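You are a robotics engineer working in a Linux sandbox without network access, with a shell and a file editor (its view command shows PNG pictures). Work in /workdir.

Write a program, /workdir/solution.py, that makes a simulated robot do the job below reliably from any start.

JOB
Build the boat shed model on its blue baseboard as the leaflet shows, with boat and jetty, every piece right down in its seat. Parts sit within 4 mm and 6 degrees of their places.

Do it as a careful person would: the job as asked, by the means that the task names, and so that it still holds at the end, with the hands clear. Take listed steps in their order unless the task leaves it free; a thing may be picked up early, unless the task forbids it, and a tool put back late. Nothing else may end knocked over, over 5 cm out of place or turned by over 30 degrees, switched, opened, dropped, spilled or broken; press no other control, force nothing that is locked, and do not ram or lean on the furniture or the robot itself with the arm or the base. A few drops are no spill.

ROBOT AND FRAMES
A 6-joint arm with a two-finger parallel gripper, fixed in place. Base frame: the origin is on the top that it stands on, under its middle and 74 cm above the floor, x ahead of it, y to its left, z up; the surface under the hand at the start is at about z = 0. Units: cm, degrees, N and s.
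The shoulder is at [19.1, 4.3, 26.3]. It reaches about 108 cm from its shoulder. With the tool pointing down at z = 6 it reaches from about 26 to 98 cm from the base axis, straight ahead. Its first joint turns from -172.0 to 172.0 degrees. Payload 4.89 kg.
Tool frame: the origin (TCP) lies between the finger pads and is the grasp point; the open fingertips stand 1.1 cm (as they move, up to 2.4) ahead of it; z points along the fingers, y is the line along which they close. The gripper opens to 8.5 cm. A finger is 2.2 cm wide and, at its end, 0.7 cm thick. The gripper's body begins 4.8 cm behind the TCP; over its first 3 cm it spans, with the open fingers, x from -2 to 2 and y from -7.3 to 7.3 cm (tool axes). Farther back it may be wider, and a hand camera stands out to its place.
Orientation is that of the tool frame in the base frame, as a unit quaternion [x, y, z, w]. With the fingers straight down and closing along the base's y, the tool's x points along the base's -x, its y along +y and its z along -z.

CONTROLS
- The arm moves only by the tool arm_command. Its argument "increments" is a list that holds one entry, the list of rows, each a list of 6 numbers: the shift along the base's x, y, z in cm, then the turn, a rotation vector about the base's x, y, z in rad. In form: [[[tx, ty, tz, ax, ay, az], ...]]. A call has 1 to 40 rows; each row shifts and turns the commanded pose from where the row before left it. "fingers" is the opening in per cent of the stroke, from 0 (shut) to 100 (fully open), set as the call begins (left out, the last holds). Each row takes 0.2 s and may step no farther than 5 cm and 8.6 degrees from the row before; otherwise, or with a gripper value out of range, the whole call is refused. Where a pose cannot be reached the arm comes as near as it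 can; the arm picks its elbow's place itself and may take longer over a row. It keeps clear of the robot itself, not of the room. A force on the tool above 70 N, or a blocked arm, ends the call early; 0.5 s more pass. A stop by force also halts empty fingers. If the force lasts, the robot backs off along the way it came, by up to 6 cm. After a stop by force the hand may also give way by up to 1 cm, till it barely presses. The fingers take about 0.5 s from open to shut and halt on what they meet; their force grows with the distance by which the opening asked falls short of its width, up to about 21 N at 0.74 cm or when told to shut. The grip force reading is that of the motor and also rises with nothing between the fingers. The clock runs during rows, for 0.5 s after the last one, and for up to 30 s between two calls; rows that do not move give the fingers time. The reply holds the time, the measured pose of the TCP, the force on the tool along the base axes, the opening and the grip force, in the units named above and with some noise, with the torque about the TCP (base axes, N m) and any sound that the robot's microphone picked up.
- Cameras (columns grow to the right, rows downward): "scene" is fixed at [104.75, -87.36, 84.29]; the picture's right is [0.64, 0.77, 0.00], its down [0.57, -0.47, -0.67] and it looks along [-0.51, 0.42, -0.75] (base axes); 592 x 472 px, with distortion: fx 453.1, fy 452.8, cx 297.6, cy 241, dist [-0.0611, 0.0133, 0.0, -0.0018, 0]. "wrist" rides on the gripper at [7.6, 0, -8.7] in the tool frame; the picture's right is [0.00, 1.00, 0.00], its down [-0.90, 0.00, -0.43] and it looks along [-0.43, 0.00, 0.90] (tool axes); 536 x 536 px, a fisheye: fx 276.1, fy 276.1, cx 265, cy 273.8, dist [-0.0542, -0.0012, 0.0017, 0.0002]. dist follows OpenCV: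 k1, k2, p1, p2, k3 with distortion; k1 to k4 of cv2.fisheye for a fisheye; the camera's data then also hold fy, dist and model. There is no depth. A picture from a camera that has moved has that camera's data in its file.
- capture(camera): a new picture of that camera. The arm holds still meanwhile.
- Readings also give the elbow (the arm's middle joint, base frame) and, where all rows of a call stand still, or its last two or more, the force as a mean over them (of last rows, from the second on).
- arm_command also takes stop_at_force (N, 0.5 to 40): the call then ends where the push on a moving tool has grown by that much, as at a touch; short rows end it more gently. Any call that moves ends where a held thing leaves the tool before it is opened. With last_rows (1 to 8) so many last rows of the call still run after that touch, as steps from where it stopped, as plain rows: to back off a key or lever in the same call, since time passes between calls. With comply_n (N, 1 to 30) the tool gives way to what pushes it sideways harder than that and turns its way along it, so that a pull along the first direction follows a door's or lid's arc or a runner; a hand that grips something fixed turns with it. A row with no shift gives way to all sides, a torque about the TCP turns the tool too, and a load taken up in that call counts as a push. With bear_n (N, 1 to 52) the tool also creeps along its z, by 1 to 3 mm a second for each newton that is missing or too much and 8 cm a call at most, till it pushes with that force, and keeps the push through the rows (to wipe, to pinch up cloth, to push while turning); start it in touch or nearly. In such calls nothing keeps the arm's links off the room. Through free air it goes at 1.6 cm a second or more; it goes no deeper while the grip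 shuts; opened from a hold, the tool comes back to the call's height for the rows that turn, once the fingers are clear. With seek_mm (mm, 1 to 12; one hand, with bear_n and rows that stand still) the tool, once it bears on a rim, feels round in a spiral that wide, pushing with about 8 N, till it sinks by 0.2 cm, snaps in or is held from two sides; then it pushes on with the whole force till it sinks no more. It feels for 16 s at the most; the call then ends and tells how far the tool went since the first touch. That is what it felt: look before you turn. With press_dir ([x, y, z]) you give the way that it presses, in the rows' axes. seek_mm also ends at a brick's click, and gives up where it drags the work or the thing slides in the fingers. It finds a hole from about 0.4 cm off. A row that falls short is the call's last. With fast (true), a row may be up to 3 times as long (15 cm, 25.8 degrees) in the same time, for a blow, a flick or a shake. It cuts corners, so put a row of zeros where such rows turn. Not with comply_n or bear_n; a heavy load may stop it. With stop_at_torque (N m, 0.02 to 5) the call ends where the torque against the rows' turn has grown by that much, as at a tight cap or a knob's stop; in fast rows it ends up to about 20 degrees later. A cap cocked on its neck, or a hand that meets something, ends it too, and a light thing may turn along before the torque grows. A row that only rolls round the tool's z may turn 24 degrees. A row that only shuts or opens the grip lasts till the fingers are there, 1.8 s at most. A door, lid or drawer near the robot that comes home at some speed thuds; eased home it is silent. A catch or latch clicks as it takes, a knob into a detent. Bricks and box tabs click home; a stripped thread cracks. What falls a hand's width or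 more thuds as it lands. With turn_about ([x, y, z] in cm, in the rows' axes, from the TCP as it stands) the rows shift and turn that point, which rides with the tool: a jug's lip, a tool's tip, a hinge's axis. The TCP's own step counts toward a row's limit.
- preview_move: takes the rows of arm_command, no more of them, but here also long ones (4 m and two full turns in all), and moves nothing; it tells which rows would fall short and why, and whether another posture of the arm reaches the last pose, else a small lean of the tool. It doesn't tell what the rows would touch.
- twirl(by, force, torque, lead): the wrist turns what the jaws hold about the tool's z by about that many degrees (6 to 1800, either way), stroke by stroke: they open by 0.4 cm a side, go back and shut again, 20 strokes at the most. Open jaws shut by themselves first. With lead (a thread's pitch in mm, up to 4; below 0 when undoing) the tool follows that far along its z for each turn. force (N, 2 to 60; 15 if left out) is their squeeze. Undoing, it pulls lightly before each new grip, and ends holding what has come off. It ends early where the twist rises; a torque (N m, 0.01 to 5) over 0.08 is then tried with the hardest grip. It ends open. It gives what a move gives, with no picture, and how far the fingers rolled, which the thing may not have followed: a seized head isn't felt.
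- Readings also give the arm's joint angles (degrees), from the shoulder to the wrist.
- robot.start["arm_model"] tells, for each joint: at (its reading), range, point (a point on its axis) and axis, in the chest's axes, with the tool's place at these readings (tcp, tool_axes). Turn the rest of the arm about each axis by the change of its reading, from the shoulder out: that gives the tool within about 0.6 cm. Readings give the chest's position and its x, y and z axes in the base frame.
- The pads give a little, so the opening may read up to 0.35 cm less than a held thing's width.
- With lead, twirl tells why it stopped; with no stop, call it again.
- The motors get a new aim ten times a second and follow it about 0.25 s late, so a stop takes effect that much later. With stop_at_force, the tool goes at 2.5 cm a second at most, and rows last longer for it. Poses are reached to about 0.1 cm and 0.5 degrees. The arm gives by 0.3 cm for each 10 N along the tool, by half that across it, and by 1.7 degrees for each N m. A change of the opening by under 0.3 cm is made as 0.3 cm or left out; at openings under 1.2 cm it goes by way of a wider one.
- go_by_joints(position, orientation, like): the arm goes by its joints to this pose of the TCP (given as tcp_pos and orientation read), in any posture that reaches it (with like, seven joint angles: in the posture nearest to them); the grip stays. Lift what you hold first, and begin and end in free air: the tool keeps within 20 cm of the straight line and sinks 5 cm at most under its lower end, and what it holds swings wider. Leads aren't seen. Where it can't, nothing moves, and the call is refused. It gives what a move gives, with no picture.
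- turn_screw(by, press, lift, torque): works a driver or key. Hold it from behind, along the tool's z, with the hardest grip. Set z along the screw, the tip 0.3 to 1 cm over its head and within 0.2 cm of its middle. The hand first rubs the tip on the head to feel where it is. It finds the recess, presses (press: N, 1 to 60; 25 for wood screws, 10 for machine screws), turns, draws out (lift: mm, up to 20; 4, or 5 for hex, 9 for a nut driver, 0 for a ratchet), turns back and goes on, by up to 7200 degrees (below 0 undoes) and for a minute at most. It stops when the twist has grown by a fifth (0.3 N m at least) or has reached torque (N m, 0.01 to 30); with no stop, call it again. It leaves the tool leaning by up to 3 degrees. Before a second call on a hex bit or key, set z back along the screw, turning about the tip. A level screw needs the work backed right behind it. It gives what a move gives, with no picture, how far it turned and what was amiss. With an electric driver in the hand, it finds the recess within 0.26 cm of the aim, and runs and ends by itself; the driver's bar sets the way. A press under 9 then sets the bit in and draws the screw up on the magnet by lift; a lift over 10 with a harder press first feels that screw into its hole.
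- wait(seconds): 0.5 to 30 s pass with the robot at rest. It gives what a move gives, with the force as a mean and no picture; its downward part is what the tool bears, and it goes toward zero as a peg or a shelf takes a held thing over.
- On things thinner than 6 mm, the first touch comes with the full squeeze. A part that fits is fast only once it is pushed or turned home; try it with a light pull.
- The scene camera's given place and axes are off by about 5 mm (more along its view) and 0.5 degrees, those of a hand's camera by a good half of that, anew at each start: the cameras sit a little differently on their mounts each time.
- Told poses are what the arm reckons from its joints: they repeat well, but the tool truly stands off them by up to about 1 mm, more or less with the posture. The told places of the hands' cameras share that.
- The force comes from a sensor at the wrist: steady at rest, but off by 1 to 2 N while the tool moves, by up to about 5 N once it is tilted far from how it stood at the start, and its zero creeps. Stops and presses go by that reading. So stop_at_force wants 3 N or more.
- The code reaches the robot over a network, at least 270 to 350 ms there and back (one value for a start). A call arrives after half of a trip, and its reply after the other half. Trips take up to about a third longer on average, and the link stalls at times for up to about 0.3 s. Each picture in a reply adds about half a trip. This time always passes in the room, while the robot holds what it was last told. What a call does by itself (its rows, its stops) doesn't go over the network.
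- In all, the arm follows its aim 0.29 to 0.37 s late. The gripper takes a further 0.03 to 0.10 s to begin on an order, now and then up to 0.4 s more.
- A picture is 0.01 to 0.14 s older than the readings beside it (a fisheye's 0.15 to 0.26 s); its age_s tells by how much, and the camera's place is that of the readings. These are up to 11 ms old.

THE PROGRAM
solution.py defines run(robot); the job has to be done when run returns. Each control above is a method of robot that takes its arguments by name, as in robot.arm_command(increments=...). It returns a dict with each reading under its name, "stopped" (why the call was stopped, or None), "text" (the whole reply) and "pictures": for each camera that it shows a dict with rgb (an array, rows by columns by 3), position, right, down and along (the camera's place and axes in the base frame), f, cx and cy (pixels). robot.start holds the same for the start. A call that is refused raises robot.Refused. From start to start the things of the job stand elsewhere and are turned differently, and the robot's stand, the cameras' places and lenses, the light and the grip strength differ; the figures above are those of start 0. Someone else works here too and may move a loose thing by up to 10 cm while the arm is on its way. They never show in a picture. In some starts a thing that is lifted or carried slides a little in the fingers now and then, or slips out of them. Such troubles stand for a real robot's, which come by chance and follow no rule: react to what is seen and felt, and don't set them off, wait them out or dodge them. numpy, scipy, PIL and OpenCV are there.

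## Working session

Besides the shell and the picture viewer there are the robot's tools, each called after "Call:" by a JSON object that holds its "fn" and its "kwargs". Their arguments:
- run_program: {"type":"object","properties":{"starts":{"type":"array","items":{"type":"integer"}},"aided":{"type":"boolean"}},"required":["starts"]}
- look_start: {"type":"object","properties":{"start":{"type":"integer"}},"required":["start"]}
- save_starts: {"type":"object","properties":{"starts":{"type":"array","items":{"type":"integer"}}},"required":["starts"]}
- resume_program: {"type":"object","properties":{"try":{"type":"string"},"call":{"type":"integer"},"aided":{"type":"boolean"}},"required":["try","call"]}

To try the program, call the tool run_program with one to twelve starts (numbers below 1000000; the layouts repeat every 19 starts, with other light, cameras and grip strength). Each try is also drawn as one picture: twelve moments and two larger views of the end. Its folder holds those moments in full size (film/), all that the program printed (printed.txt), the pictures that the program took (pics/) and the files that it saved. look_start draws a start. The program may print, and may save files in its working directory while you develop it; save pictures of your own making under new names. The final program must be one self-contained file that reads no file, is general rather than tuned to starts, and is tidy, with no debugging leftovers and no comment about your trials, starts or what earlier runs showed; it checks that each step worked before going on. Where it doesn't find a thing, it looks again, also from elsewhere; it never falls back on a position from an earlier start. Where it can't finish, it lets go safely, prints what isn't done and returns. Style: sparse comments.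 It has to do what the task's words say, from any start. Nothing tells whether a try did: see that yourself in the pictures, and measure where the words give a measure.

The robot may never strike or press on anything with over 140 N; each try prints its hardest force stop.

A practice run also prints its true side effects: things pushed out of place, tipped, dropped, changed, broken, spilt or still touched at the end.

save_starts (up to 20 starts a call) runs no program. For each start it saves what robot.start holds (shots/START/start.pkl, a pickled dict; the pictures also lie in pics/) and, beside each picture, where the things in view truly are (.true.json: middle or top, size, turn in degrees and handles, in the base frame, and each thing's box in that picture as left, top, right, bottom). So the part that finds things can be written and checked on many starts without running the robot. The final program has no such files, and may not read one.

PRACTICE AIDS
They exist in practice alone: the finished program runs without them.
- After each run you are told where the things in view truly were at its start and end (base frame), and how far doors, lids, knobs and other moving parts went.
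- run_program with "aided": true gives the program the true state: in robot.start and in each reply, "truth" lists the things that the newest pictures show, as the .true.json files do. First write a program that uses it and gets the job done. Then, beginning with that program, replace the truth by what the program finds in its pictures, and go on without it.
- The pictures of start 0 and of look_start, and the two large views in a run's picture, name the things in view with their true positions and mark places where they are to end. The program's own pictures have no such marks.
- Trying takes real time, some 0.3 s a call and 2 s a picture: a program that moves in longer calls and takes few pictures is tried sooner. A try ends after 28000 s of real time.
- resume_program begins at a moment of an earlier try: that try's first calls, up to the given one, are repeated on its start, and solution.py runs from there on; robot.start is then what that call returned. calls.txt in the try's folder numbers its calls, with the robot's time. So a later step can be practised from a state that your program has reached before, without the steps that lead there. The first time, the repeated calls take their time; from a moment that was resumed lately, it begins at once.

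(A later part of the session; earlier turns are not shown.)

```bash
cd /workdir && cat src/d_arm.py src/e_kit.py
```

```text
# ---------------------------------------------------------------- the arm

def upright(pos, yaw):
    """Tool pose with the fingers straight down and the camera's side toward the given heading."""
    return frame(spin(EZ * np.radians(yaw)) @ np.diag([1.0, -1.0, -1.0]), pos)


def leaning(pos, toward, lean, yaw):
    """The same, with the fingertips swung toward a level direction."""
    return frame(spin(np.cross(toward, EZ) * np.radians(lean)) @ upright(pos, yaw)[:3, :3], pos)


def backed(tool, by):
    return tool @ at(z=-by)


def too_flat(tool):
    return tool[2, 2] > -0.52


class Arm:
    FOLDED = 162.0
    GIRTH = np.repeat([4.7, 5.2, 6.35, 6.35], 8)

    def __init__(self, robot):
        self.robot = robot
        self.mount = np.eye(4)
        model = robot.start["arm_model"]
        pts, side = np.array(model["point"]), np.array(model["axis"][1])
        flat = pts - np.outer(pts @ side, side)
        self.shoulder = pts[0] + robot.start["chest position"]
        self.upper, self.fore = np.linalg.norm(flat[3] - flat[1]), np.linalg.norm(flat[4] - flat[3])
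        self.sideways = (pts[5] - pts[0]) @ side
        self.wrist = abs((pts[6] - pts[5]) @ np.array(model["axis"][5]))
        self.length = (np.array(model["tcp"]) - pts[5]) @ np.array(model["axis"][6])
        self.read(robot.start)
        self.aim = self.pose

    def read(self, reply):
        self.pose = frame(Rotation.from_quat(reply["orientation"]).as_matrix(), reply["tcp_pos"])
        self.gap = reply["finger_gap"]
        self.force = np.array(reply["force"], float)
        self.last = reply  #D
        return reply["stopped"]

    def outward(self, pos):
        return unit((pos - self.shoulder) * (1, 1, 0))

    def _wrist(self, pose):
        """The first joint's angle, and the places of the last two wrist joints and the forearm's end."""
        top = pose[:3, 3] - self.length * pose[:3, 2] - self.shoulder
        first = np.arctan2(top[1], top[0]) - np.arcsin(min(1.0, self.sideways / np.hypot(*top[:2])))
        side = np.array([-np.sin(first), np.cos(first), 0])
        knee = top - self.wrist * unit(np.cross(pose[:3, 2], side))
        return first, top, knee, knee - self.sideways * side

    def posture(self, pose):
        """First joint, elbow bend and last joint for a tool pose; the bend is 0 when out of reach."""
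        first, top, knee, end = self._wrist(pose)
        a, b = self.upper, self.fore
        bend = np.arccos(np.clip((end @ end - a * a - b * b) / (2 * a * b), -1, 1))
        last = np.arctan2(np.cross(knee - top, pose[:3, 0]) @ pose[:3, 2], (knee - top) @ pose[:3, 0])
        return np.degrees([first, bend, last])

    def reaches(self, pose, bend=9.0):
        _, elbow, last = self.posture(pose)
        return bend < elbow < self.FOLDED and abs(last) < 172

    def drawn_in(self, pose, bend=9.0):
        out = self.outward(pose[:3, 3])
        for _ in range(300):
            elbow = self.posture(pose)[1]
            if bend < elbow < self.FOLDED:
                break
            pose = shifted(pose, out * (0.2 if elbow > 90 else -0.2))
        return pose

    def links(self, pose):
        """Points along the axes of the wrist's housings and the near end of the forearm; GIRTH holds their radii."""
        _, top, knee, end = self._wrist(pose)
        bones = ((top + 8 * pose[:3, 2], top), (top, knee - 2 * unit(top - knee)),
                 (knee, end - 2 * unit(knee - end)), (end, 0.75 * end))
        return self.shoulder + np.vstack([np.linspace(a, b, 8) for a, b in bones])

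    def _split(self, pose):
        """The tool's lean as a rotation vector, its heading unwrapped for the last joint, and that joint's angle."""
        axis = np.cross(-EZ, pose[:3, 2])
        lean = unit(axis) * np.arctan2(np.linalg.norm(axis), -pose[2, 2])
        first, _, last = self.posture(pose)
        rough = first + 180 - last
        return lean, rough + wrap(heading(spin(-lean) @ pose[:3, 0]) - rough), last

    def path(self, here, goal, step=3.6, turn=7.0):
        """Poses along a straight line, bent where the elbow or the last joint would pass its range."""
        (lean0, yaw0, last0), (lean1, yaw1, last1) = self._split(here), self._split(goal)
        angle = np.hypot(yaw1 - yaw0, np.degrees(np.linalg.norm(lean1 - lean0))) * 1.1
        n = int(max(1, np.ceil(apart(here, goal)[0] / step), np.ceil(angle / turn)))
        poses = []
        for s in np.arange(1, n + 1) / n:
            rot = spin(lean0 + s * (lean1 - lean0)) @ upright((0, 0, 0), yaw0 + s * (yaw1 - yaw0))[:3, :3]
            pose = self.drawn_in(frame(rot, here[:3, 3] + s * (goal[:3, 3] - here[:3, 3])), 7)
            rough = last0 + s * (last1 - last0)
            last = rough + wrap(self.posture(pose)[2] - rough)
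            poses.append(pose @ at(yaw=np.clip(last, -173.5, 173.5) - last))
        return poses

    def allows(self, poses):
        """Whether the arm can run through the poses without meeting the robot itself."""
        poses = [self.pose] + poses[::-(len(poses) // 40 + 1)][::-1]
        rows = [np.r_[b[:3, 3] - a[:3, 3], rotvec(b @ inv(a))].tolist() for a, b in zip(poses, poses[1:])]
        text = self.robot.preview_move(increments=[rows])["text"]
        if "every row is in reach" not in text: log('preview', text[:200])  #D
        return "every row is in reach" in text

    def follow(self, poses, rest=2, gap=None, **options):
        """Runs through the poses and keeps track of the commanded one, which the arm meets to about a millimetre."""
        if gap is not None:
            options["fingers"] = float(np.clip(gap / 8.5 * 100, 0, 100))
        poses = poses + (poses or [self.aim])[-1:] * rest
        while poses:
            start, rows = self.aim, []
            while poses and len(rows) < 40:
                row = np.r_[poses[0][:3, 3] - self.aim[:3, 3], rotvec(poses[0] @ inv(self.aim))]
                parts = int(max(np.linalg.norm(row[:3]) / 4.9, np.linalg.norm(row[3:]) / 0.147)) + 1
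                row = np.r_[(row[:3] / parts).round(2), (row[3:] / parts).round(3)]
                self.aim = frame(spin(row[3:]) @ self.aim[:3, :3], self.aim[:3, 3] + row[:3])
                rows.append(row.tolist())
                poses = poses[parts == 1:]
            stopped = self.read(self.robot.arm_command(increments=[rows], **options))
            if stopped:
                way = unit(self.aim[:3, 3] - start[:3, 3])
                self.aim = shifted(self.aim, way * (way @ (self.pose - self.aim)[:3, 3]))
            far, turn = apart(self.aim, self.pose)
            if (stopped or not poses) and (far > 0.4 or turn > 2):
                log('aim reset', far, turn)  #D
                self.aim = self.pose
                stopped = stopped or "fell short"
            if stopped:
                log('stopped', stopped, self.force)  #D
                return stopped

    def go(self, goal, step=3.6, **options):
        return self.follow(self.path(self.pose, goal, step), **options)

    def slide(self, shift, step, rest=1, **options):
        """A straight shift without any turn."""
        n = max(1, int(np.ceil(np.linalg.norm(shift) / step - 1e-6)))
        return self.follow([shifted(self.aim, shift * (k + 1) / n) for k in range(n)], rest, **options)

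    def trim(self, goal, keys, within):
        """Comes to the goal anew, from different sides, until points that ride with the tool are near enough."""
        want = apply(goal, keys)
        self.go(goal, 0.5)
        for k in range(8):
            have = apply(self.pose, keys)
            miss = (want - have) * (1, 1, 0)
            if np.linalg.norm(miss, axis=1).max() < within + 0.006 * k:
                break
            turn = wrap(heading(want[1] - want[0]) - heading(have[1] - have[0]))
            goal = shifted(about(want.mean(0), at(yaw=turn / 2)) @ goal, miss.mean(0) / 2)
            self.follow([shifted(goal, apply(at(yaw=137 * k), (0.12, 0, 0.2))), goal])

    def grip(self, gap):
        self.follow([], 3, gap)

    def look(self):
        pic = self.robot.capture(camera="wrist")["pictures"]["wrist"]
        return View(pic, self.mount, [(hand_shape(round(self.gap, 1)), self.pose)])

    def look_scene(self):
        return View(self.robot.capture(camera="scene")["pictures"]["scene"])


class Room:
    """How high things stand at each place, for keeping the hand and what it holds clear of them."""
    CELL = 0.2

    def __init__(self, arm, bodies, furniture):
        self.arm = arm
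        self.furniture = [(shape, inv(pose)) for shape, pose in furniture]
        self.origin = arm.shoulder[:2] - 120
        self.map = np.zeros((1200, 1200), np.uint8)
        self.widened = {}
        self.things = cKDTree(np.vstack([-EZ] + [apply(pose, shape.skin) for shape, pose in bodies]))
        solids = [apply(pose, s) for shape, pose in bodies for s in shape.solids]
        for solid in sorted(solids, key=lambda s: s[:, 2].max()):
            outline = cv2.convexHull(np.rint((solid[:, :2] - self.origin) / self.CELL * 8).astype(np.int32))
            cv2.fillConvexPoly(self.map, outline, int(np.clip(solid[:, 2].max() * 10 + 0.5, 0, 255)), shift=3)

    def height(self, pts, margin=0.0):
        n = int(round(margin / self.CELL))
        if n not in self.widened:
            self.widened[n] = cv2.dilate(self.map, cv2.getStructuringElement(cv2.MORPH_ELLIPSE, (2 * n + 1,) * 2))
        cells = np.rint((pts[:, :2] - self.origin) / self.CELL).astype(int).clip(0, len(self.map) - 1)
        return self.widened[n][cells[:, 1], cells[:, 0]] / 10

    def off_furniture(self, pts):
        return -np.max([shape.depth(apply(back, pts)) for shape, back in self.furniture], 0)

    def clears(self, pts, margin, above=None):
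        if (pts[:, 2] - self.height(pts, margin)).min() < (margin if above is None else above):
            return False
        on_column = (np.linalg.norm(pts[:, :2] - self.arm.shoulder[:2], axis=1) < 12) & (pts[:, 2] > 7)
        return not on_column.any() and self.off_furniture(pts).min() > margin + 0.3

    def admits(self, tool, gap, margin, load=None, above=None):
        links = self.arm.links(tool)
        spaces = links[:, 2], self.things.query(links, distance_upper_bound=7)[0], self.off_furniture(links) - 1 - margin
        if (np.min(spaces, 0) < self.arm.GIRTH).any():
            return False
        if load is not None and not self.clears(apply(tool, load), margin, above):
            return False
        return self.clears(apply(tool, hand_skin(round(gap, 1))), margin, above)

    def routes(self, goal, gap, load=None):
        """Lists of poses that lead up, across and down to the goal, the roomiest and most direct first."""
        arm, start = self.arm, self.arm.pose
        still = np.zeros(3)
        sidesteps = [(still, still)]
        for far, turn in itertools.product((6, 12), (0, 30, -30, 180)):
            leave, enter = (apply(at(z=1.5, yaw=turn), arm.outward(p[:3, 3]) * far) for p in (start, goal))
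            sidesteps += [(leave, still), (still, enter), (leave, enter)]
        for margin, (leave, enter) in itertools.product((1.6, 0.6), sidesteps):
            here, there = shifted(start, leave), shifted(goal, enter)
            lead, tail = arm.path(start, here, 2)[1:], arm.path(there, goal, 2)[1:]
            if not all(self.admits(p, gap, 0.4, load) for p in lead + tail[:-1]):
                continue
            for z in max(start[2, 3], goal[2, 3]) + np.arange(0, 30, 2.0):
                top, over = (arm.drawn_in(raised(p, z)) for p in (here, there))
                across = arm.path(top, over)
                if all(self.admits(p, gap, margin, load) for p in across[:-1]):
                    up, down = arm.path(here, top, 2.5), arm.path(over, there, 2.5)
                    if all(self.admits(p, gap, 0.0, load) for p in up + down):
                        yield lead + up + across + down + tail
                        break
                    if z > 30:
                        break


class Table:
    """The table top's extent and back edge, its bare stretches and some spots there for setting a part down."""
    CELL = 0.5

    def __init__(self, views, area, hub):
        grid = grid_over(area, self.CELL)
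        self.origin = area[0]
        self.space = ndimage.distance_transform_edt(colour_maps(views, GREEN, grid, [0])[0] > 0.25) * self.CELL
        merit = np.minimum(self.space, 9) - 0.2 * np.abs(np.linalg.norm(grid - hub[:2], axis=2) - 65)
        self.spots = []
        for _ in range(18):
            self.spots.append(grid.reshape(-1, 2)[merit.argmax()])
            merit[np.linalg.norm(grid - self.spots[-1], axis=2) < 6] = -np.inf
        patches, self.middle = ndimage.label(self.space > 1)[0], np.mean(area, 0)
        self.extents = self._extents(grid[patches == 1 + np.bincount(patches.ravel())[1:].argmax()])
        opposite = self.extents.reshape(2, 180)
        across = opposite.sum(0).argmin()
        self.back = at(*self.middle, 0, across + 180 * opposite[:, across].argmax()) @ at(opposite[:, across].max())

    def _extents(self, pts):
        """How far the points reach from the middle in each whole degree's direction."""
        angles = np.radians(np.arange(360))
        return ((pts[:, :2] - self.middle) @ np.array([np.cos(angles), np.sin(angles)])).max(0)

    def holds(self, pts):
        return (self._extents(pts) < self.extents).all()

    def bare(self, pts):
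        cells = (pts[:, 1::-1] - self.origin[::-1]) / self.CELL
        return ndimage.map_coordinates(self.space, cells.T, order=0) > 1.5


# ---------------------------------------------------------------- kinds of parts, their grips and the leaflet's steps
# A colour is a range of each of the three channels of View.tint; colours can be added up.

BLUE = (-0.08, 0.02), (0.16, 0.28), (0.0, 0.75)
PINE = (0.24, 0.33), (-0.26, -0.08), (-0.8, 0.6)
TAN = (0.32, 0.43), (-0.45, -0.14), (-1.2, 0.6)
RED = (0.6, 1.3), (-0.15, 0.12), (-2.3, -0.1)
WHITE = (0.12, 0.2), (0.0, 0.14), (0.1, 1.1)
TEAK = (0.37, 0.62), (-0.3, 0.0), (-1.2, 0.35)
BARE_TEAK = (0.31, 0.38), (-0.08, 0.07), (-0.8, 0.1)
WALNUT = (0.26, 0.48), (-0.25, 0.06), (-2.1, 0.1)
GREEN = (-0.04, 0.04), (-0.05, 0.06), (-0.6, 0.4)
GROUND = (-0.08, 0.06), (-0.06, 0.28), (-0.7, 0.75)
BOARD_MARKS = [(BLUE, np.array([(0, 0, 3)] + [(x, y, 3) for x in (-13.5, -7, 7, 13.5) for y in (-9.3, -5, 0, 5, 9.3)]))]
LEAFLET_MARKS = [(WHITE, np.array([(0.5, y, 1.2) for y in (0, -19, -12, -6, 6, 12, 19)])),
                 (GREEN, np.array([(-2, y, 0) for y in range(-24, 25, 6)] + [(2, -24, 0), (2, 24, 0)]))]


class Grip:
    """A tool pose in a part's frame. A firm grip is good for seating the part, any other only for carrying it."""

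    def __init__(self, tool, span, cost, firm=False):
        self.tool, self.cost, self.firm = tool, cost, firm
        self.axis, self.centre, self.width = span


def top_grip(centre, past, width, cost, flip, pitch=0.0, roll=0.0, skew=0.0, firm=True):
    tool = at(*centre) @ turned(EX, roll) @ turned(EY, pitch) @ upright((0, 0, 0), flip + skew)
    cost += abs(pitch) / 15 + abs(roll) / 3 + abs(skew) / 2
    grip = Grip(backed(tool, tip_ahead(width) - past), (EY, centre, width), cost, firm and not (roll or skew))
    grip.desc = (centre, flip, pitch, roll, skew)  #D
    return grip


def plain_grips(width, *places):
    return [top_grip((x, 0, z), 0, width, cost + (0.4 if x * (90 - flip) < 0 else 0), flip, pitch)
            for x, z, cost in places for flip in (0, 180) for pitch in (0, -12, 12)]


def boat_grips():
    for x, flip, pitch, roll, skew in itertools.product(
            (-0.9, -2.2, 0.3, -3.4), (0, 180), range(-40, 41, 5), (0, -6, 6, -12, 12), (0, -8, 8)):
        low = 0.5 + 1.1 * np.sin(np.radians(abs(pitch))) + 2.2 * np.sin(np.radians(abs(roll)))
        past = (1.7 - low) / np.cos(np.radians(pitch))
        yield top_grip((x, 0, 1.7), past, 3.8, abs(x + 0.9) / 3, flip, pitch, roll, skew, x > -3 and abs(pitch) <= 15)


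def jetty_grips():
    for x, flip, pitch, roll, skew in itertools.product(
            (0, -1.8, 1.8, -3.6, 3.6, -5.2, 5.2, -6.2, 6.2), (0, 180), range(-48, 49, 6), range(-45, 46, 5), (0, -8, 8)):
        past = 1.0 + min(0.6, 1.4 * np.sin(np.radians(abs(roll))))
        yield top_grip((x, 0, 3.4), past, 3.2, abs(x) / 3, flip, pitch, roll, skew, abs(x) < 2 and abs(pitch) <= 15)


def end_grips(bar):
    """Grips from which most of a bar stands out ahead of the hand."""
    return [top_grip((inset - bar.hi[0], 0, 0.3 + 1.1 * np.sin(np.radians(pitch))), 0, bar.size[1], 0, 0, -pitch, firm=False)
            for inset in (2.2, 4.5) for pitch in (0, 25, 45)]


def spread_out(pts, most):
    chosen = [pts[np.linalg.norm(pts[:, :2], axis=1).argmin()]]
    away = np.linalg.norm(pts - chosen[0], axis=1)
    while len(chosen) < most and away.max() > 0.8:
        chosen.append(pts[away.argmax()])
        away = np.minimum(away, np.linalg.norm(pts - chosen[-1], axis=1))
    return np.array(chosen)


class Kind:
    """A kind of part.

    levels: heights at which it is sought by colour; foot, rack: how it is stored.
    grips: ways to take it upright; spans: (axis, centre, width) of faces to take it by in any stance.
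    ups: its axes that point upward in a stance, grouped by how many new grips it takes to right it from there.
    keys: points that guide it into its seat; entry: how deep it goes in; probes: shifts to try where it does not.
    """

    def __init__(self, name, shape, colour, levels, grips, spans, ups, keys, entry, foot=0.0, rack=None, period=180,
                 probes=((0.14, 0), (0, 0.14))):
        self.name, self.shape, self.colour = name, shape, colour
        shape.colour = None if shape is BOAT else colour
        self.grips, self.spans = sorted(grips, key=lambda g: g.cost), spans
        self.keys, self.entry = np.array([(-keys, 0, 0), (keys, 0, 0)], float), entry
        self.foot, self.period, self.probes = foot, period, probes
        self.turns, self.flip = [at(yaw=yaw) for yaw in range(0, 360, period)], about(shape.middle, turned(EX, 180))
        self.rack = rack and Shape([box(-rack[0], rack[0], -rack[1], rack[1], -foot, rack[2] - foot)], creases=False)
        self.inside, self.core = self._filled(levels, 24), self._filled(np.arange(0.25, shape.hi[2], 0.25), 60)
        self.stances = [(rank, self._standing(up)) for rank, group in enumerate([[EZ]] + ups) for up in group]

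    def _filled(self, levels, most):
        xy = grid_over((np.floor(self.shape.lo[:2]), self.shape.hi[:2]), 0.25).reshape(-1, 2)
        pts = np.c_[np.tile(xy, (len(levels), 1)), np.repeat(levels, len(xy))]
        return spread_out(pts[self.shape.depth(pts) > 0.19], most)

    def _standing(self, up):
        turn = swing(up, EZ)
        return shifted(turn, -np.r_[apply(turn, self.shape.middle)[:2], apply(turn, self.shape.corners)[:, 2].min()])

    def stance(self, up):
        return max(self.stances, key=lambda stance: stance[1][2, :3] @ up)

    def lookalikes(self):
        """Turns that leave the rough outline much as it is, without those that leave the part just as it is."""
        length, found = np.eye(3)[self.shape.size.argmax()], []
        for rot, roll in itertools.product(Rotation.create_group("O").as_matrix(), (0, 30, 60)):
            turn = about(self.core.mean(0), turned(length, roll) @ frame(rot))
            if ((self.shape.depth(apply(turn, self.core)) > -0.45).mean() > 0.75
                    and all(apart(turn @ same, other)[1] > 5 for same in self.turns for other in found)):
                found.append(turn)
        return found

    @functools.lru_cache(maxsize=8)
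    def odd_grips(self, up):
        """Grips for the part with this direction upward; the cheapest let the hand set it down nearest to upright."""
        up, grips = unit(np.array(up)), []
        for span, pitch, flip in itertools.product(self.spans, (0, -15, 15, -30, 30, -45, 45), (0, 180)):
            axis, centre, width = span
            if abs(axis @ up) > 0.8:
                continue
            top = unit(up - axis * (axis @ up))
            aim = frame(np.c_[np.cross(axis, top), axis, top]) @ turned(EY, pitch) @ upright((0, 0, 0), flip)
            rank, stance = next(((r, s) for r, s in self.stances if not too_flat(s @ aim)), (9, None))
            if rank > self.stance(up)[0]:
                continue
            corner = -1.1 * np.clip(3 * top @ aim[:3, 0], -1, 1)
            hand, tip = hand_skin(min(8.5, width + 0.7)), tip_ahead(width)
            pad = grid_over(((-1.05, tip - 3.5), (1.1, tip)), 0.1).reshape(-1, 2)
            for depth in (0.9, 0.65, 0.45, 0.3, 0.15, 0.05, -0.25, -0.5):
                tool = at(*(centre - top * depth)) @ aim @ at(-corner, 0, -tip)
                away = unit(stance[2, :3] - axis * (axis @ stance[2, :3]))
                tool = shifted(tool, away * max(0, 0.3 - apply(stance @ tool, hand_skin(width))[:, 2].min()))
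                area = 0.01 * min((self.shape.depth(apply(tool, np.insert(pad, 1, y, 1))) > 0).sum()
                                  for y in (0.1 - width / 2, width / 2 - 0.1))
                if area > 0.1 and all(self.shape.depth(apply(backed(tool, d), hand)).max() < -0.1 for d in (0, 2)):
                    lever = np.linalg.norm(centre - self.core.mean(0))
                    grips.append(Grip(tool, span, 20 + 8 * rank + 0.6 / area + lever / 8))
                    grips[-1].desc = (axis, centre, pitch, flip, depth, round(area, 2), rank)  #D
        return sorted(grips, key=lambda g: g.cost)


def spans(axis, width, xs, zs):
    return [(axis, np.array([x, 0, z]), width) for x in xs for z in zs]


def wall_kind(name, shape):
    corners = np.array([-1, 1]) * (shape.hi[0] - 0.45)
    return Kind(name, shape, RED, (2.6, 8.0), plain_grips(0.6, (0, 6.0, 0), (-1.5, 6.0, 1), (1.5, 6.0, 1)),
                spans(EY, 0.6, (-2.8, 0, 2.8), (7.4,)) + spans(EZ, 7.2, corners, (4.8,)), [[EX, -EX], [EY, -EY]],
                3, 1.2, 0.5, (6.5, 2.8, 1.5))


SOCKET_DEPTH = 2.0
BEAM_LEVEL = 9.5 - SOCKET_DEPTH
TRUSS_LEVEL = BEAM_LEVEL + 1.2
RIDGE = 2.5
BAR_UPS = [[EX, -EX], [EY, -EY, -EZ]]
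BAR_PLACES = (-7.5, -5, -2.5, 2.5, 5, 7.5)

jetty = Kind("jetty", JETTY, TEAK + BARE_TEAK, (3.5,), jetty_grips(),
             spans(EY, 3.2, (-3, 0, 3), (3.4,)) + spans(EZ, 1.0, (-2, 0, 2), (3.3,)), BAR_UPS, 5, 2.0)
rowing_boat = Kind("boat", BOAT, WHITE, (2.0,), boat_grips(),
                   spans(EY, 3.7, (-2.2, -1, 0), (1.2,)) + spans(EZ, 2.3, (-2.2, 0), (1.15,)),
                   [[EX], [EY, -EY, -EZ]], 2.5, 0.7, period=360)
door_wall, window_wall = wall_kind("door wall", DOOR_WALL), wall_kind("window wall", WINDOW_WALL)
post = Kind("post", POST, PINE, (2.6, 4.6, 6.6, 9.1), plain_grips(1.4, (0, 7.2, 0), (0, 8.5, 1)),
            [span for axis in (EX, EY) for span in spans(axis, 1.4, (0,), (1.5, 3.2, 4.9, 6.6, 8.3))],
            [[EX, -EX, EY, -EY]], 0.7, SOCKET_DEPTH, 0.4, (2.8, 2.8, 1.8), period=90)
beam = Kind("beam", BEAM, TAN, (0.9,), plain_grips(1.8, *[(x, 0.25, abs(x) / 3) for x in (0, -2, 2, -4, 4)]),
            spans(EY, 1.8, BAR_PLACES, (0.6,)) + spans(EZ, 1.2, BAR_PLACES, (0.6,)), BAR_UPS, 10, 2.1)
roof_truss = Kind("truss", TRUSS, PINE, (0.9, 2.4, 3.9, 5.4),
                  plain_grips(1.4, (0, 3.4, 0), (0, 4.2, 0.3), (0, 4.9, 1.2), (-2.3, 3.6, 1.5), (2.3, 3.6, 1.5)),
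                  spans(EY, 1.4, (-5.5, 0, 5.5), (0.9, 2.2)) + spans(EX, 7.9, (0,), (4.05, 4.2, 4.35)), [[EY, -EY]],
                  6, 0.9, 0.4, (9.8, 3.0, 0.8))
roof_purlin = Kind("purlin", PURLIN, WALNUT, (1.5,),
                   plain_grips(1.2, *[(x, 0.35, abs(x) / 3) for x in (-2.6, 2.6, -4, 4, -5.5, 5.5, -7, 7)]),
                   spans(EY, 1.2, BAR_PLACES, (0.95,)) + spans(EZ, 1.9, BAR_PLACES, (0.95,)), BAR_UPS, 10, 1.8,
                   probes=((0, 0.08), (0.14, 0)))
BOAT_MARKS = [(TAN, np.array([(x, y, 1.9) for x in (-3.4, 0.5) for y in (-0.8, 0, 0.8)])),
              (GROUND, np.array([(x, y, 0) for x in (-5, 0, 5) for y in (-4.5, 4.5)]))]

# Seats in the baseboard's frame, in the leaflet's order.
STEPS = ([(jetty, at(6.2, -7.4, -2.0)), (rowing_boat, at(3.43, 2.5, 0)), (door_wall, at(-10, 2.5, -1.2, 90))]
         + [(window_wall, at(x, 8.5, -1.2)) for x in (-5, 5)]
         + [(post, at(x, y, -SOCKET_DEPTH)) for x, y in SOCKETS]
         + [(beam, at(0, y, BEAM_LEVEL)) for y in (8.5, -3.5)]
         + [(roof_truss, at(x, RIDGE, TRUSS_LEVEL, 90)) for x in (-10, 0, 10)]
         + [(roof_purlin, at(0, RIDGE + y, TRUSS_LEVEL + z)) for y, z in ((4.6, 2.6), (-4.6, 2.6), (0, 5.4))])
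KINDS = [roof_truss, beam, roof_purlin, door_wall, window_wall, post, jetty, rowing_boat]
```

```bash
cd /workdir && sed -n 1,400p src/f_job.py
```

```text
# ---------------------------------------------------------------- the job

class Failed(Exception):
    pass


class NotFound(Exception):
    pass


Plan = collections.namedtuple("Plan", "cost turn grip gap direct")

# Rounds of viewpoints: distance from the first joint, angle from the baseboard's bearing, turn of the hand.
STATIONS = (((34, 22, 90), (36, -6, -50), (58, 18, 80), (78, 14, 60), (96, 14, 140), (96, -4, -140), (78, -6, -70)),
            ((88, 4, -110), (70, 4, 0), (46, 6, 130), (40, 28, 20), (58, 24, -60), (96, -12, 140), (96, 20, -140)),
            ((50, -25, -90), (75, -22, -120), (100, -18, 150), (100, 25, -150), (70, 30, 120)))
# The tries at a seat, in steps of a kind's two probes.
TRIES = np.array([(0, 0), (0, 0), (1, 0), (-1, 0), (0, 1), (0, -1), (2, 0), (-2, 0), (1, 1), (-1, -1), (1, -1), (-1, 1)])


class Part:
    def __init__(self, kind, pose):
        self.kind, self.pose = kind, pose
        self.step, self.seat = None, None

    @property
    def middle(self):
        return apply(self.pose, self.kind.shape.middle)

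    @property
    def footing(self):
        """A level frame at its middle, x along its longest level extent."""
        axes = self.pose[:2, :3] * self.kind.shape.size
        return at(*self.middle, heading(axes[:, np.linalg.norm(axes, axis=0).argmax()]))


class Builder:
    def __init__(self, robot):
        self.arm = Arm(robot)
        self.home = self.arm.pose
        self.board, self.table = None, None
        self.parts, self.racks, self.missing = [], [], None
        self.furniture = [(STAND, np.eye(4))]
        self.held, self.hold, self.gripped, self.width, self.direct = None, None, None, 0.0, False
        self.board_in_doubt, self.model_in_doubt = False, False
        self.tries = [itertools.cycle(TRIES) for _ in STEPS]
        self.setbacks, self.rng = 0, np.random.default_rng(0)

    # -------- what is where

    def bodies(self, *without):
        for part in self.seated():
            part.pose = self.board @ part.seat
        if self.held:
            self.held.pose = self.arm.pose @ self.hold
        return [(p.kind.shape, p.pose) for p in self.parts if p not in without]

    def fixtures(self):
        return self.racks + ([] if self.board is None else [(BOARD, self.board)])

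    def surroundings(self, part=None):
        return self.bodies(part) + self.fixtures() + self.furniture

    def room(self, *without):
        return Room(self.arm, self.bodies(self.held, *without) + self.fixtures(), self.furniture)

    def seated(self):
        return [p for p in self.parts if p.seat is not None]

    def loose(self, kind):
        return [p for p in self.parts if p.kind is kind and p.seat is None]

    def wanted(self, kind):
        return sum(k is kind for k, _ in STEPS) - sum(p.kind is kind for p in self.parts)

    def steps_left(self):
        return [k for k in range(len(STEPS)) if not any(p.step == k for p in self.seated())]

    def built_height(self):
        return 3 + max([0.7] + [p.seat[2, 3] + p.kind.shape.hi[2] for p in self.seated()])

    def lose(self, part, why):
        self.bodies()
        self.parts.remove(part)
        self.missing = part
        if part is self.held:
            self.held = None
        raise Failed(f"the {part.kind.name} {why}")

    # -------- getting about

    def check_grip(self):
        if self.held and self.arm.gap < self.width / 2:
            self.model_in_doubt = True
            self.lose(self.held, "slipped out of the fingers")

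    def checked(self, stopped):
        self.check_grip()
        if stopped:
            raise Failed("the hand was held up on its way")

    def travel(self, *goals, gap=None):
        """Goes to the first of the goals to which there is a clear way, and tells its number."""
        arm, room = self.arm, self.room()
        load = apply(self.hold, self.held.kind.shape.skin) if self.held else None
        for k, goal in enumerate(goals):
            for poses in itertools.islice(room.routes(goal, max(arm.gap, gap or 0), load), 5):
                if arm.allows(poses):
                    self.checked(arm.follow(poses, gap=gap))
                    return k
        raise Failed("there is no clear way for the hand")

    def vantage(self, pos, height, turn):
        """A pose over a place with the camera's side turned away from the robot's by turn; it leans to reach far."""
        out = self.arm.outward(pos)
        for lean in range(0, 31, 5):
            pose = leaning((pos[0], pos[1], height), out, lean, heading(out) + 180 + turn)
            if self.arm.posture(pose)[1] > 20:
                break
        return self.arm.drawn_in(pose, 20)

    def look_from(self, pos, height, turn):
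        inward = unit(((self.home if self.board is None else self.board)[:3, 3] - pos) * (1, 1, 0))
        self.travel(*[self.vantage(pos + inward * far, height + far / 3, turn) for far in (0, 6, 12, 18, 30)],
                    gap=None if self.held else 8.5)
        return self.arm.look()

    def look_around(self, pos, height):
        """Views of a place from four sides."""
        out = self.arm.outward(pos)
        return [self.look_from(pos - apply(at(yaw=turn), out) * 7, height, turn) for turn in (135, 45, -45, -135)]

    def rise(self):
        """Straight up, till the hand and what it holds are above the model."""
        arm = self.arm
        lowest = arm.pose[2, 3] - 2.5
        if self.held:
            lowest = apply(arm.pose @ self.hold, self.held.kind.shape.corners)[:, 2].min()
        if lowest < self.built_height() + 1.5:
            arm.go(shifted(arm.pose, EZ * (self.built_height() + 2 - lowest)), 1.0)

    # -------- finding the baseboard

    def board_near(self, view, pose):
        """The best fit of the baseboard, with whatever is built on it, within some 3 cm of a pose."""
        fits = []
        for dx, dy in itertools.product((0, -2, 2), repeat=2):
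            guess = pose @ at(dx, dy)
            others = [(p.kind.shape, p.pose if p.seat is None else guess @ p.seat) for p in self.parts]
            fits.append(Fit([view], BOARD, guess, (2, 2, 1, 0.6, 0.6, 4), others, (1.5, 1.5, 1.2, 0, 0, 4)))
        return max(fits, key=lambda f: f.evidence)

    def board_in(self, view, area):
        fits = [self.board_near(view, at(x, y, 3, yaw + turn))
                for _, x, y, yaw in spot([view], BOARD_MARKS, area, 1, step=0.5) for turn in (0, 180)
                if self.board is None or abs(wrap(yaw + turn - yaw_of(self.board))) < 90]
        best = max(fits, key=lambda f: f.score, default=None)
        if best: log('  board_in', best.pose, best.score, best.count)  #D
        if best and best.score > 0.7 and best.count > 200:
            return level(best.pose, 3)

    def find_board(self):
        arm = self.arm
        first = heading(arm.outward(arm.pose[:3, 3]))
        for turn in (0, 35, 70, -35):
            seen = spot([arm.look_scene()], BOARD_MARKS, around(arm.shoulder, 105), 1, step=0.5)
            places = [np.array([x, y, 0]) for merit, x, y, _ in seen if merit > 0.45]
            for place in places + [arm.shoulder + apply(at(yaw=first + turn), (55, 0, 0))]:
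                board = self.board_in(self.look_from(place, 36, 0), around(arm.pose[:3, 3], 40))
                if board is not None:
                    return board
        raise Failed("the baseboard was not found")

    def regain_board(self):
        for turn in (0, 90, -90, 150):
            view = self.look_from(self.board[:3, 3], 34, turn)
            board = self.board if self.check_board(view) else self.board_in(view, around(self.board[:3, 3], 16))
            if board is not None:
                self.board, self.board_in_doubt = board, False
                return
        raise Failed("the baseboard was not found again")

    def check_board(self, view):
        fit = Fit([view], BOARD, level(self.board, 3), (1, 1, 0.1, 0.15, 0.15, 2), self.bodies(), (0.8, 0.8, 0, 0, 0, 2))
        log('  board', inv(self.board) @ fit.pose, fit.score, fit.count, fit.support[[0, 1, 5]])  #D
        if fit.score > 0.55 and fit.support[:2].min() > 0.38:
            self.board = fit.pose
            return True

    def calibrate(self):
        arm = self.arm
        for _ in range(4):
            self.board, views = self.find_board(), []
            for turn, pitch in ((-125, 0), (-45, 22), (40, -12), (125, 10)):
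                self.travel(self.vantage(self.board[:3, 3], 18, turn) @ turned(EY, pitch))
                views.append(arm.look())
            fits = [self.board_near(view, self.board) for view in views]
            log('calib fits', np.array([f.score for f in fits]))  #D
            if min(f.score for f in fits) > 0.6:
                self.board, rms = calibrate(views, [f.pose for f in fits], BOARD, arm.mount)
                log('calib', self.board, rms, offset(np.eye(4), arm.mount))  #D
                if rms < 0.35:
                    return
                arm.mount[:] = np.eye(4)
        raise Failed("the hand's camera could not be aligned on the baseboard")

    # -------- finding parts

    def credit(self, views, kind, fit, others):
        """How far the edges and the colour bear out a fit; above 1 it is trusted."""
        seen, right = np.sum([v.share(kind.colour, apply(fit.pose, kind.inside), others) for v in views], 0)
        tint = right / max(seen, 3)
        credit = min(fit.score / 0.6, fit.support[:2].min() / 0.42, tint / 0.45, fit.count / 40)
        if credit > 0.75: log('  cand', kind.name, fit.pose, fit.score, fit.count, fit.support[:2], tint, credit)  #D
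        return credit

    def taken(self, kind, pose):
        pts = apply(pose, kind.inside)
        return any((shape.depth(apply(inv(where), pts)) > -0.15).mean() > 0.25
                   for shape, where in self.bodies() + [(BOARD, self.board)])

    def upright_fits(self, views, kind, area):
        """Fits at the places where the colour suggests a part that stands as it was stored."""
        marks = [(kind.colour, kind.inside + EZ * kind.foot)] + (BOAT_MARKS if kind is rowing_boat else [])
        turns, play = ((0, 30, 60), 15) if kind is post else ((0,), 5)
        rest, others, fits = [view.without(self.bodies()) for view in views], self.surroundings(), []
        for _, x, y, yaw in spot(rest, marks, area, self.wanted(kind) + 4, max(180, kind.period)):
            poses = [at(x, y, kind.foot, yaw + turn) for turn in turns]
            fits += [Fit(views, kind.shape, pose, (1, 1, 0.08, 0.2, 0.2, 10), others, (0.8, 0.8, 0, 0, 0, play))
                     for pose in poses if not self.taken(kind, pose)]
        return fits

    def slanted_fits(self, views, kind, area):
        """Fits for a part that may lie in any way on the table or on other things."""
        shape, others, room = kind.shape, self.surroundings(), self.room()
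        levers = np.linalg.norm(np.cross((shape.corners - shape.middle)[:, None], np.eye(3)), axis=2).max(0)
        span = np.r_[0.6, 0.6, 0.6, np.minimum(18, np.degrees(0.7 / levers))]

        def fitted(pose, span):
            return Fit(views, shape, pose, span * 2, others, span, pose @ at(*shape.middle))

        def rests(pose, within):
            pts = apply(pose, shape.skin)
            return (min(pts[:, 2].min(), room.off_furniture(pts).min()) > -within
                    and (pts[:, 2] - room.height(pts, 0.4)).min() < within)

        def balanced(pose):
            pts = apply(pose, shape.skin)
            feet = np.float32(pts[pts[:, 2] - room.height(pts, 0.6) < 1.6, :2])
            return cv2.pointPolygonTest(cv2.convexHull(feet), apply(pose, shape.middle)[:2], True) > -1

        def settled(pose):
            turn = swing(pose[:3, :3] @ kind.stance(pose[2, :3])[1][2, :3], EZ)
            pose = about(apply(pose, shape.middle), turn) @ pose
            pts = apply(pose, shape.skin)
            return shifted(pose, EZ * (room.height(pts) - pts[:, 2]).max())

        def suggested(blanked):
            poses = tumble([view.without(blanked) for view in views], kind, area, self.built_height() + 10)
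            return list(itertools.islice((p for p in poses if rests(p, 2.2)), 5))

        # Blanking all known parts leaves the fewest false leads, but hides whatever lies on top of them.
        poses = suggested(self.bodies()) + suggested([body for body in self.bodies() if body[0] is shape])
        poses = [pose @ turn for pose in poses for turn in kind.lookalikes]
        poses += [self.board @ at(z=0.5) @ STEPS[k][1] for k in self.steps_left() if STEPS[k][0] is kind]
        fits = sorted((fitted(p, span) for p in poses if not self.taken(kind, p)), key=lambda f: -f.evidence)
        fits = [fitted(pose, span / 2) for f in fits[:6] for pose in (f.pose, settled(f.pose))]
        for fit in fits:
            if kind is beam and fit.pose[2, 2] < 0 or kind is roof_purlin and fit.pose[2, 2] < -0.9:
                fit.pose = fit.pose @ kind.flip
        return [f for f in fits if rests(f.pose, 1.6) and apply(f.pose, shape.corners)[:, 2].min() > -0.4
                and (f.score > 0.72 or balanced(f.pose))]

    def adopt(self, views, kind, fits):
        """Adds the parts that the best fits show, as far as any of the kind are wanted. Tells whether it added any."""
        known = len(self.parts)
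        for fit in sorted(fits, key=lambda f: -f.evidence):
            if (self.wanted(kind) and fit.count > 150 and not self.taken(kind, fit.pose)
                    and self.credit(views, kind, fit, self.surroundings()) > 1):
                self.parts.append(Part(kind, fit.pose))
                if kind.rack and tilt_of(fit.pose) < 2 and abs(fit.pose[2, 3] - kind.foot) < 0.2:
                    self.racks.append((kind.rack, fit.pose))
                log('found', kind.name, fit.pose, fit.score)  #D
        return len(self.parts) > known

    def gather(self, views, area, fallen):
        """Adds the wanted parts that the views show. Tells whether all parts are known now."""
        for kind in KINDS:
            while self.wanted(kind):
                fits = self.upright_fits(views, kind, area) + (self.slanted_fits(views, kind, area) if fallen else [])
                if not self.adopt(views, kind, fits):
                    break
        return not any(map(self.wanted, KINDS))

    def find_leaflet(self, views, area):
        fits = [Fit(views, LEAFLET, at(x, y, 0, yaw), (3, 3, 0.1, 0.2, 0.2, 5), span=(2, 3, 0, 0, 0, 5))
                for _, x, y, yaw in spot(views, LEAFLET_MARKS, area, 3, 360, 1.0)]
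        best = max(fits, key=lambda f: f.evidence, default=None)
        if best: log('leaflet', best.pose, best.score, best.count)  #D
        if best and best.score > 0.6:
            self.furniture.append((LEAFLET, best.pose))

    def survey(self, fallen):
        """Looks over the table till every part is known."""
        arm, area = self.arm, around(self.board[:3, 3], 62)
        bearing = heading(arm.outward(self.board[:3, 3]))
        for stations in STATIONS:
            views = [self.look_from(arm.shoulder + apply(at(yaw=bearing + aside), (radius, 0, 0)), 28, turn)
                     for radius, aside, turn in stations]
            if not self.table:
                self.table = Table(views, area, arm.shoulder)
                self.furniture.append((PARTITION, self.table.back))
            if not any(shape is LEAFLET for shape, _ in self.furniture):
                self.find_leaflet(views, area)
            if self.gather(views, area, fallen):
                return

    def forget_moved(self, views, place):
        """Forgets the loose parts near a place that the views no longer show."""
        for part in [p for p in self.parts if p.seat is None and np.linalg.norm((p.middle - place)[:2]) < 15]:
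            others = self.surroundings(part)
            fit = Fit(views, part.kind.shape, part.pose, (0.2, 0.2, 0.05, 0.3, 0.3, 2), others, pivot=part.footing)
            if fit.count > 150 and self.credit(views, part.kind, fit, others) < 0.7:
                log('forgot', part.kind.name, part.pose, fit.score)  #D
                self.parts.remove(part)

    def regain(self, part):
        """Looks for a part round the place where it was last, then everywhere."""
        self.missing = None
        for height in (24, 30):
            views = self.look_around(part.middle, height)
            self.forget_moved(views, part.middle)
            if self.gather(views, around(part.middle, 22), fallen=True):
                return
        self.survey(fallen=True)

    def refit(self, part, view):
        kind, others = part.kind, self.surroundings(part)
        lean = 0.15 if tilt_of(part.pose) < 1.5 else 0.5
        fit = Fit([view], kind.shape, part.pose, (1, 1, 0.05, lean, lean, 6), others, (1, 1, 0, 0, 0, 5), part.footing)
        log('refit', kind.name, inv(part.pose) @ fit.pose, fit.score, fit.count, fit.support)  #D
        if self.credit([view], kind, fit, others) < 0.88:
            self.lose(part, "is not where it was")
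        part.pose = fit.pose
        if kind is roof_purlin and abs(fit.pose[2, 2]) > 0.9 and self.notches_up(part, view) == (fit.pose[2, 2] > 0):
            part.pose = fit.pose @ kind.flip
            raise Failed("the purlin lies the other way up")

    def notches_up(self, part, view):
        """Whether a purlin's upper face changes its brightness sharply where the notches are, and not between them."""
        patch = np.insert(grid_over(((-1.1, -0.3), (1.1, 0.3)), 0.05), 2, PURLIN.hi[2] * (part.pose[2, 2] > 0), axis=2)

        def sharpness(places):
            uvs = [view.project(apply(part.pose, patch + EX * x)) for x in places]
            return np.median([np.abs(np.gradient(view.sample(uv, view.tint)[..., 2].mean(0))).max()
                              for uv in uvs if view.sample(uv, view.clear).min() > 0.9] or [0])

        log('  notches up', sharpness((-10, 0, 10)) / sharpness((-7, -5, -3, 3, 5, 7)))  #D
        return sharpness((-10, 0, 10)) > 2.2 * sharpness((-7, -5, -3, 3, 5, 7))

    # -------- picking

    def opening(self, room, tool, width):
        """The widest opening with which the hand can come down to this grip, or None."""
        way = tool, backed(tool, 2), backed(tool, 4)
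        if not too_flat(tool) and all(map(self.arm.reaches, way)) and room.admits(tool, width, 0.2):
            gaps = (min(8.5, width + extra) for extra in (2.2, 1.3, 0.7))
            return next((gap for gap in gaps if all(room.admits(p, gap, 0.2) for p in way)), None)

    def targets(self, room, kind, hold, width, seat):
        """The seat's equivalent turns that the hand can serve, each with how far above the seat it has to let go."""
        for turn in kind.turns:
            tool = self.board @ seat @ turn @ inv(hold)
            if self.arm.reaches(tool, 20):
                for short in np.arange(0, 1.05 if kind is post else 0.05, 0.1):
                    if room.admits(shifted(tool, EZ * short), width + 0.6, 0.2, above=0.1):
                        yield seat @ turn, short
                        break

    def ranked(self, part, seat, grips, turns):
        """The grips that the hand can reach, best first. After setbacks the order is shuffled somewhat."""
        room, found = self.room(part), []
        for grip in grips + [None]:
            found.sort(key=lambda plan: plan.cost)
            while found and (grip is None or found[0].cost < grip.cost):
                yield found.pop(0)
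            for turn in turns if grip else ():
                tool = part.pose @ turn @ grip.tool
                gap = self.opening(room, tool, grip.width)
                if gap:
                    direct = grip.firm and any(self.targets(room, part.kind, inv(grip.tool), grip.width, seat))
                    cost = grip.cost + abs(self.arm.posture(tool)[2]) / 900 + 0.3 * (gap < grip.width + 1)
                    cost += 3 * (not direct) + self.rng.uniform(0, 0.4) * max(0, self.setbacks - 1)
                    found.append(Plan(cost, turn, grip, gap, direct))

    def plans(self, part, seat):
        kind = part.kind
        yield from self.ranked(part, seat, kind.grips, kind.turns[:max(1, len(kind.turns) // 2)])
```

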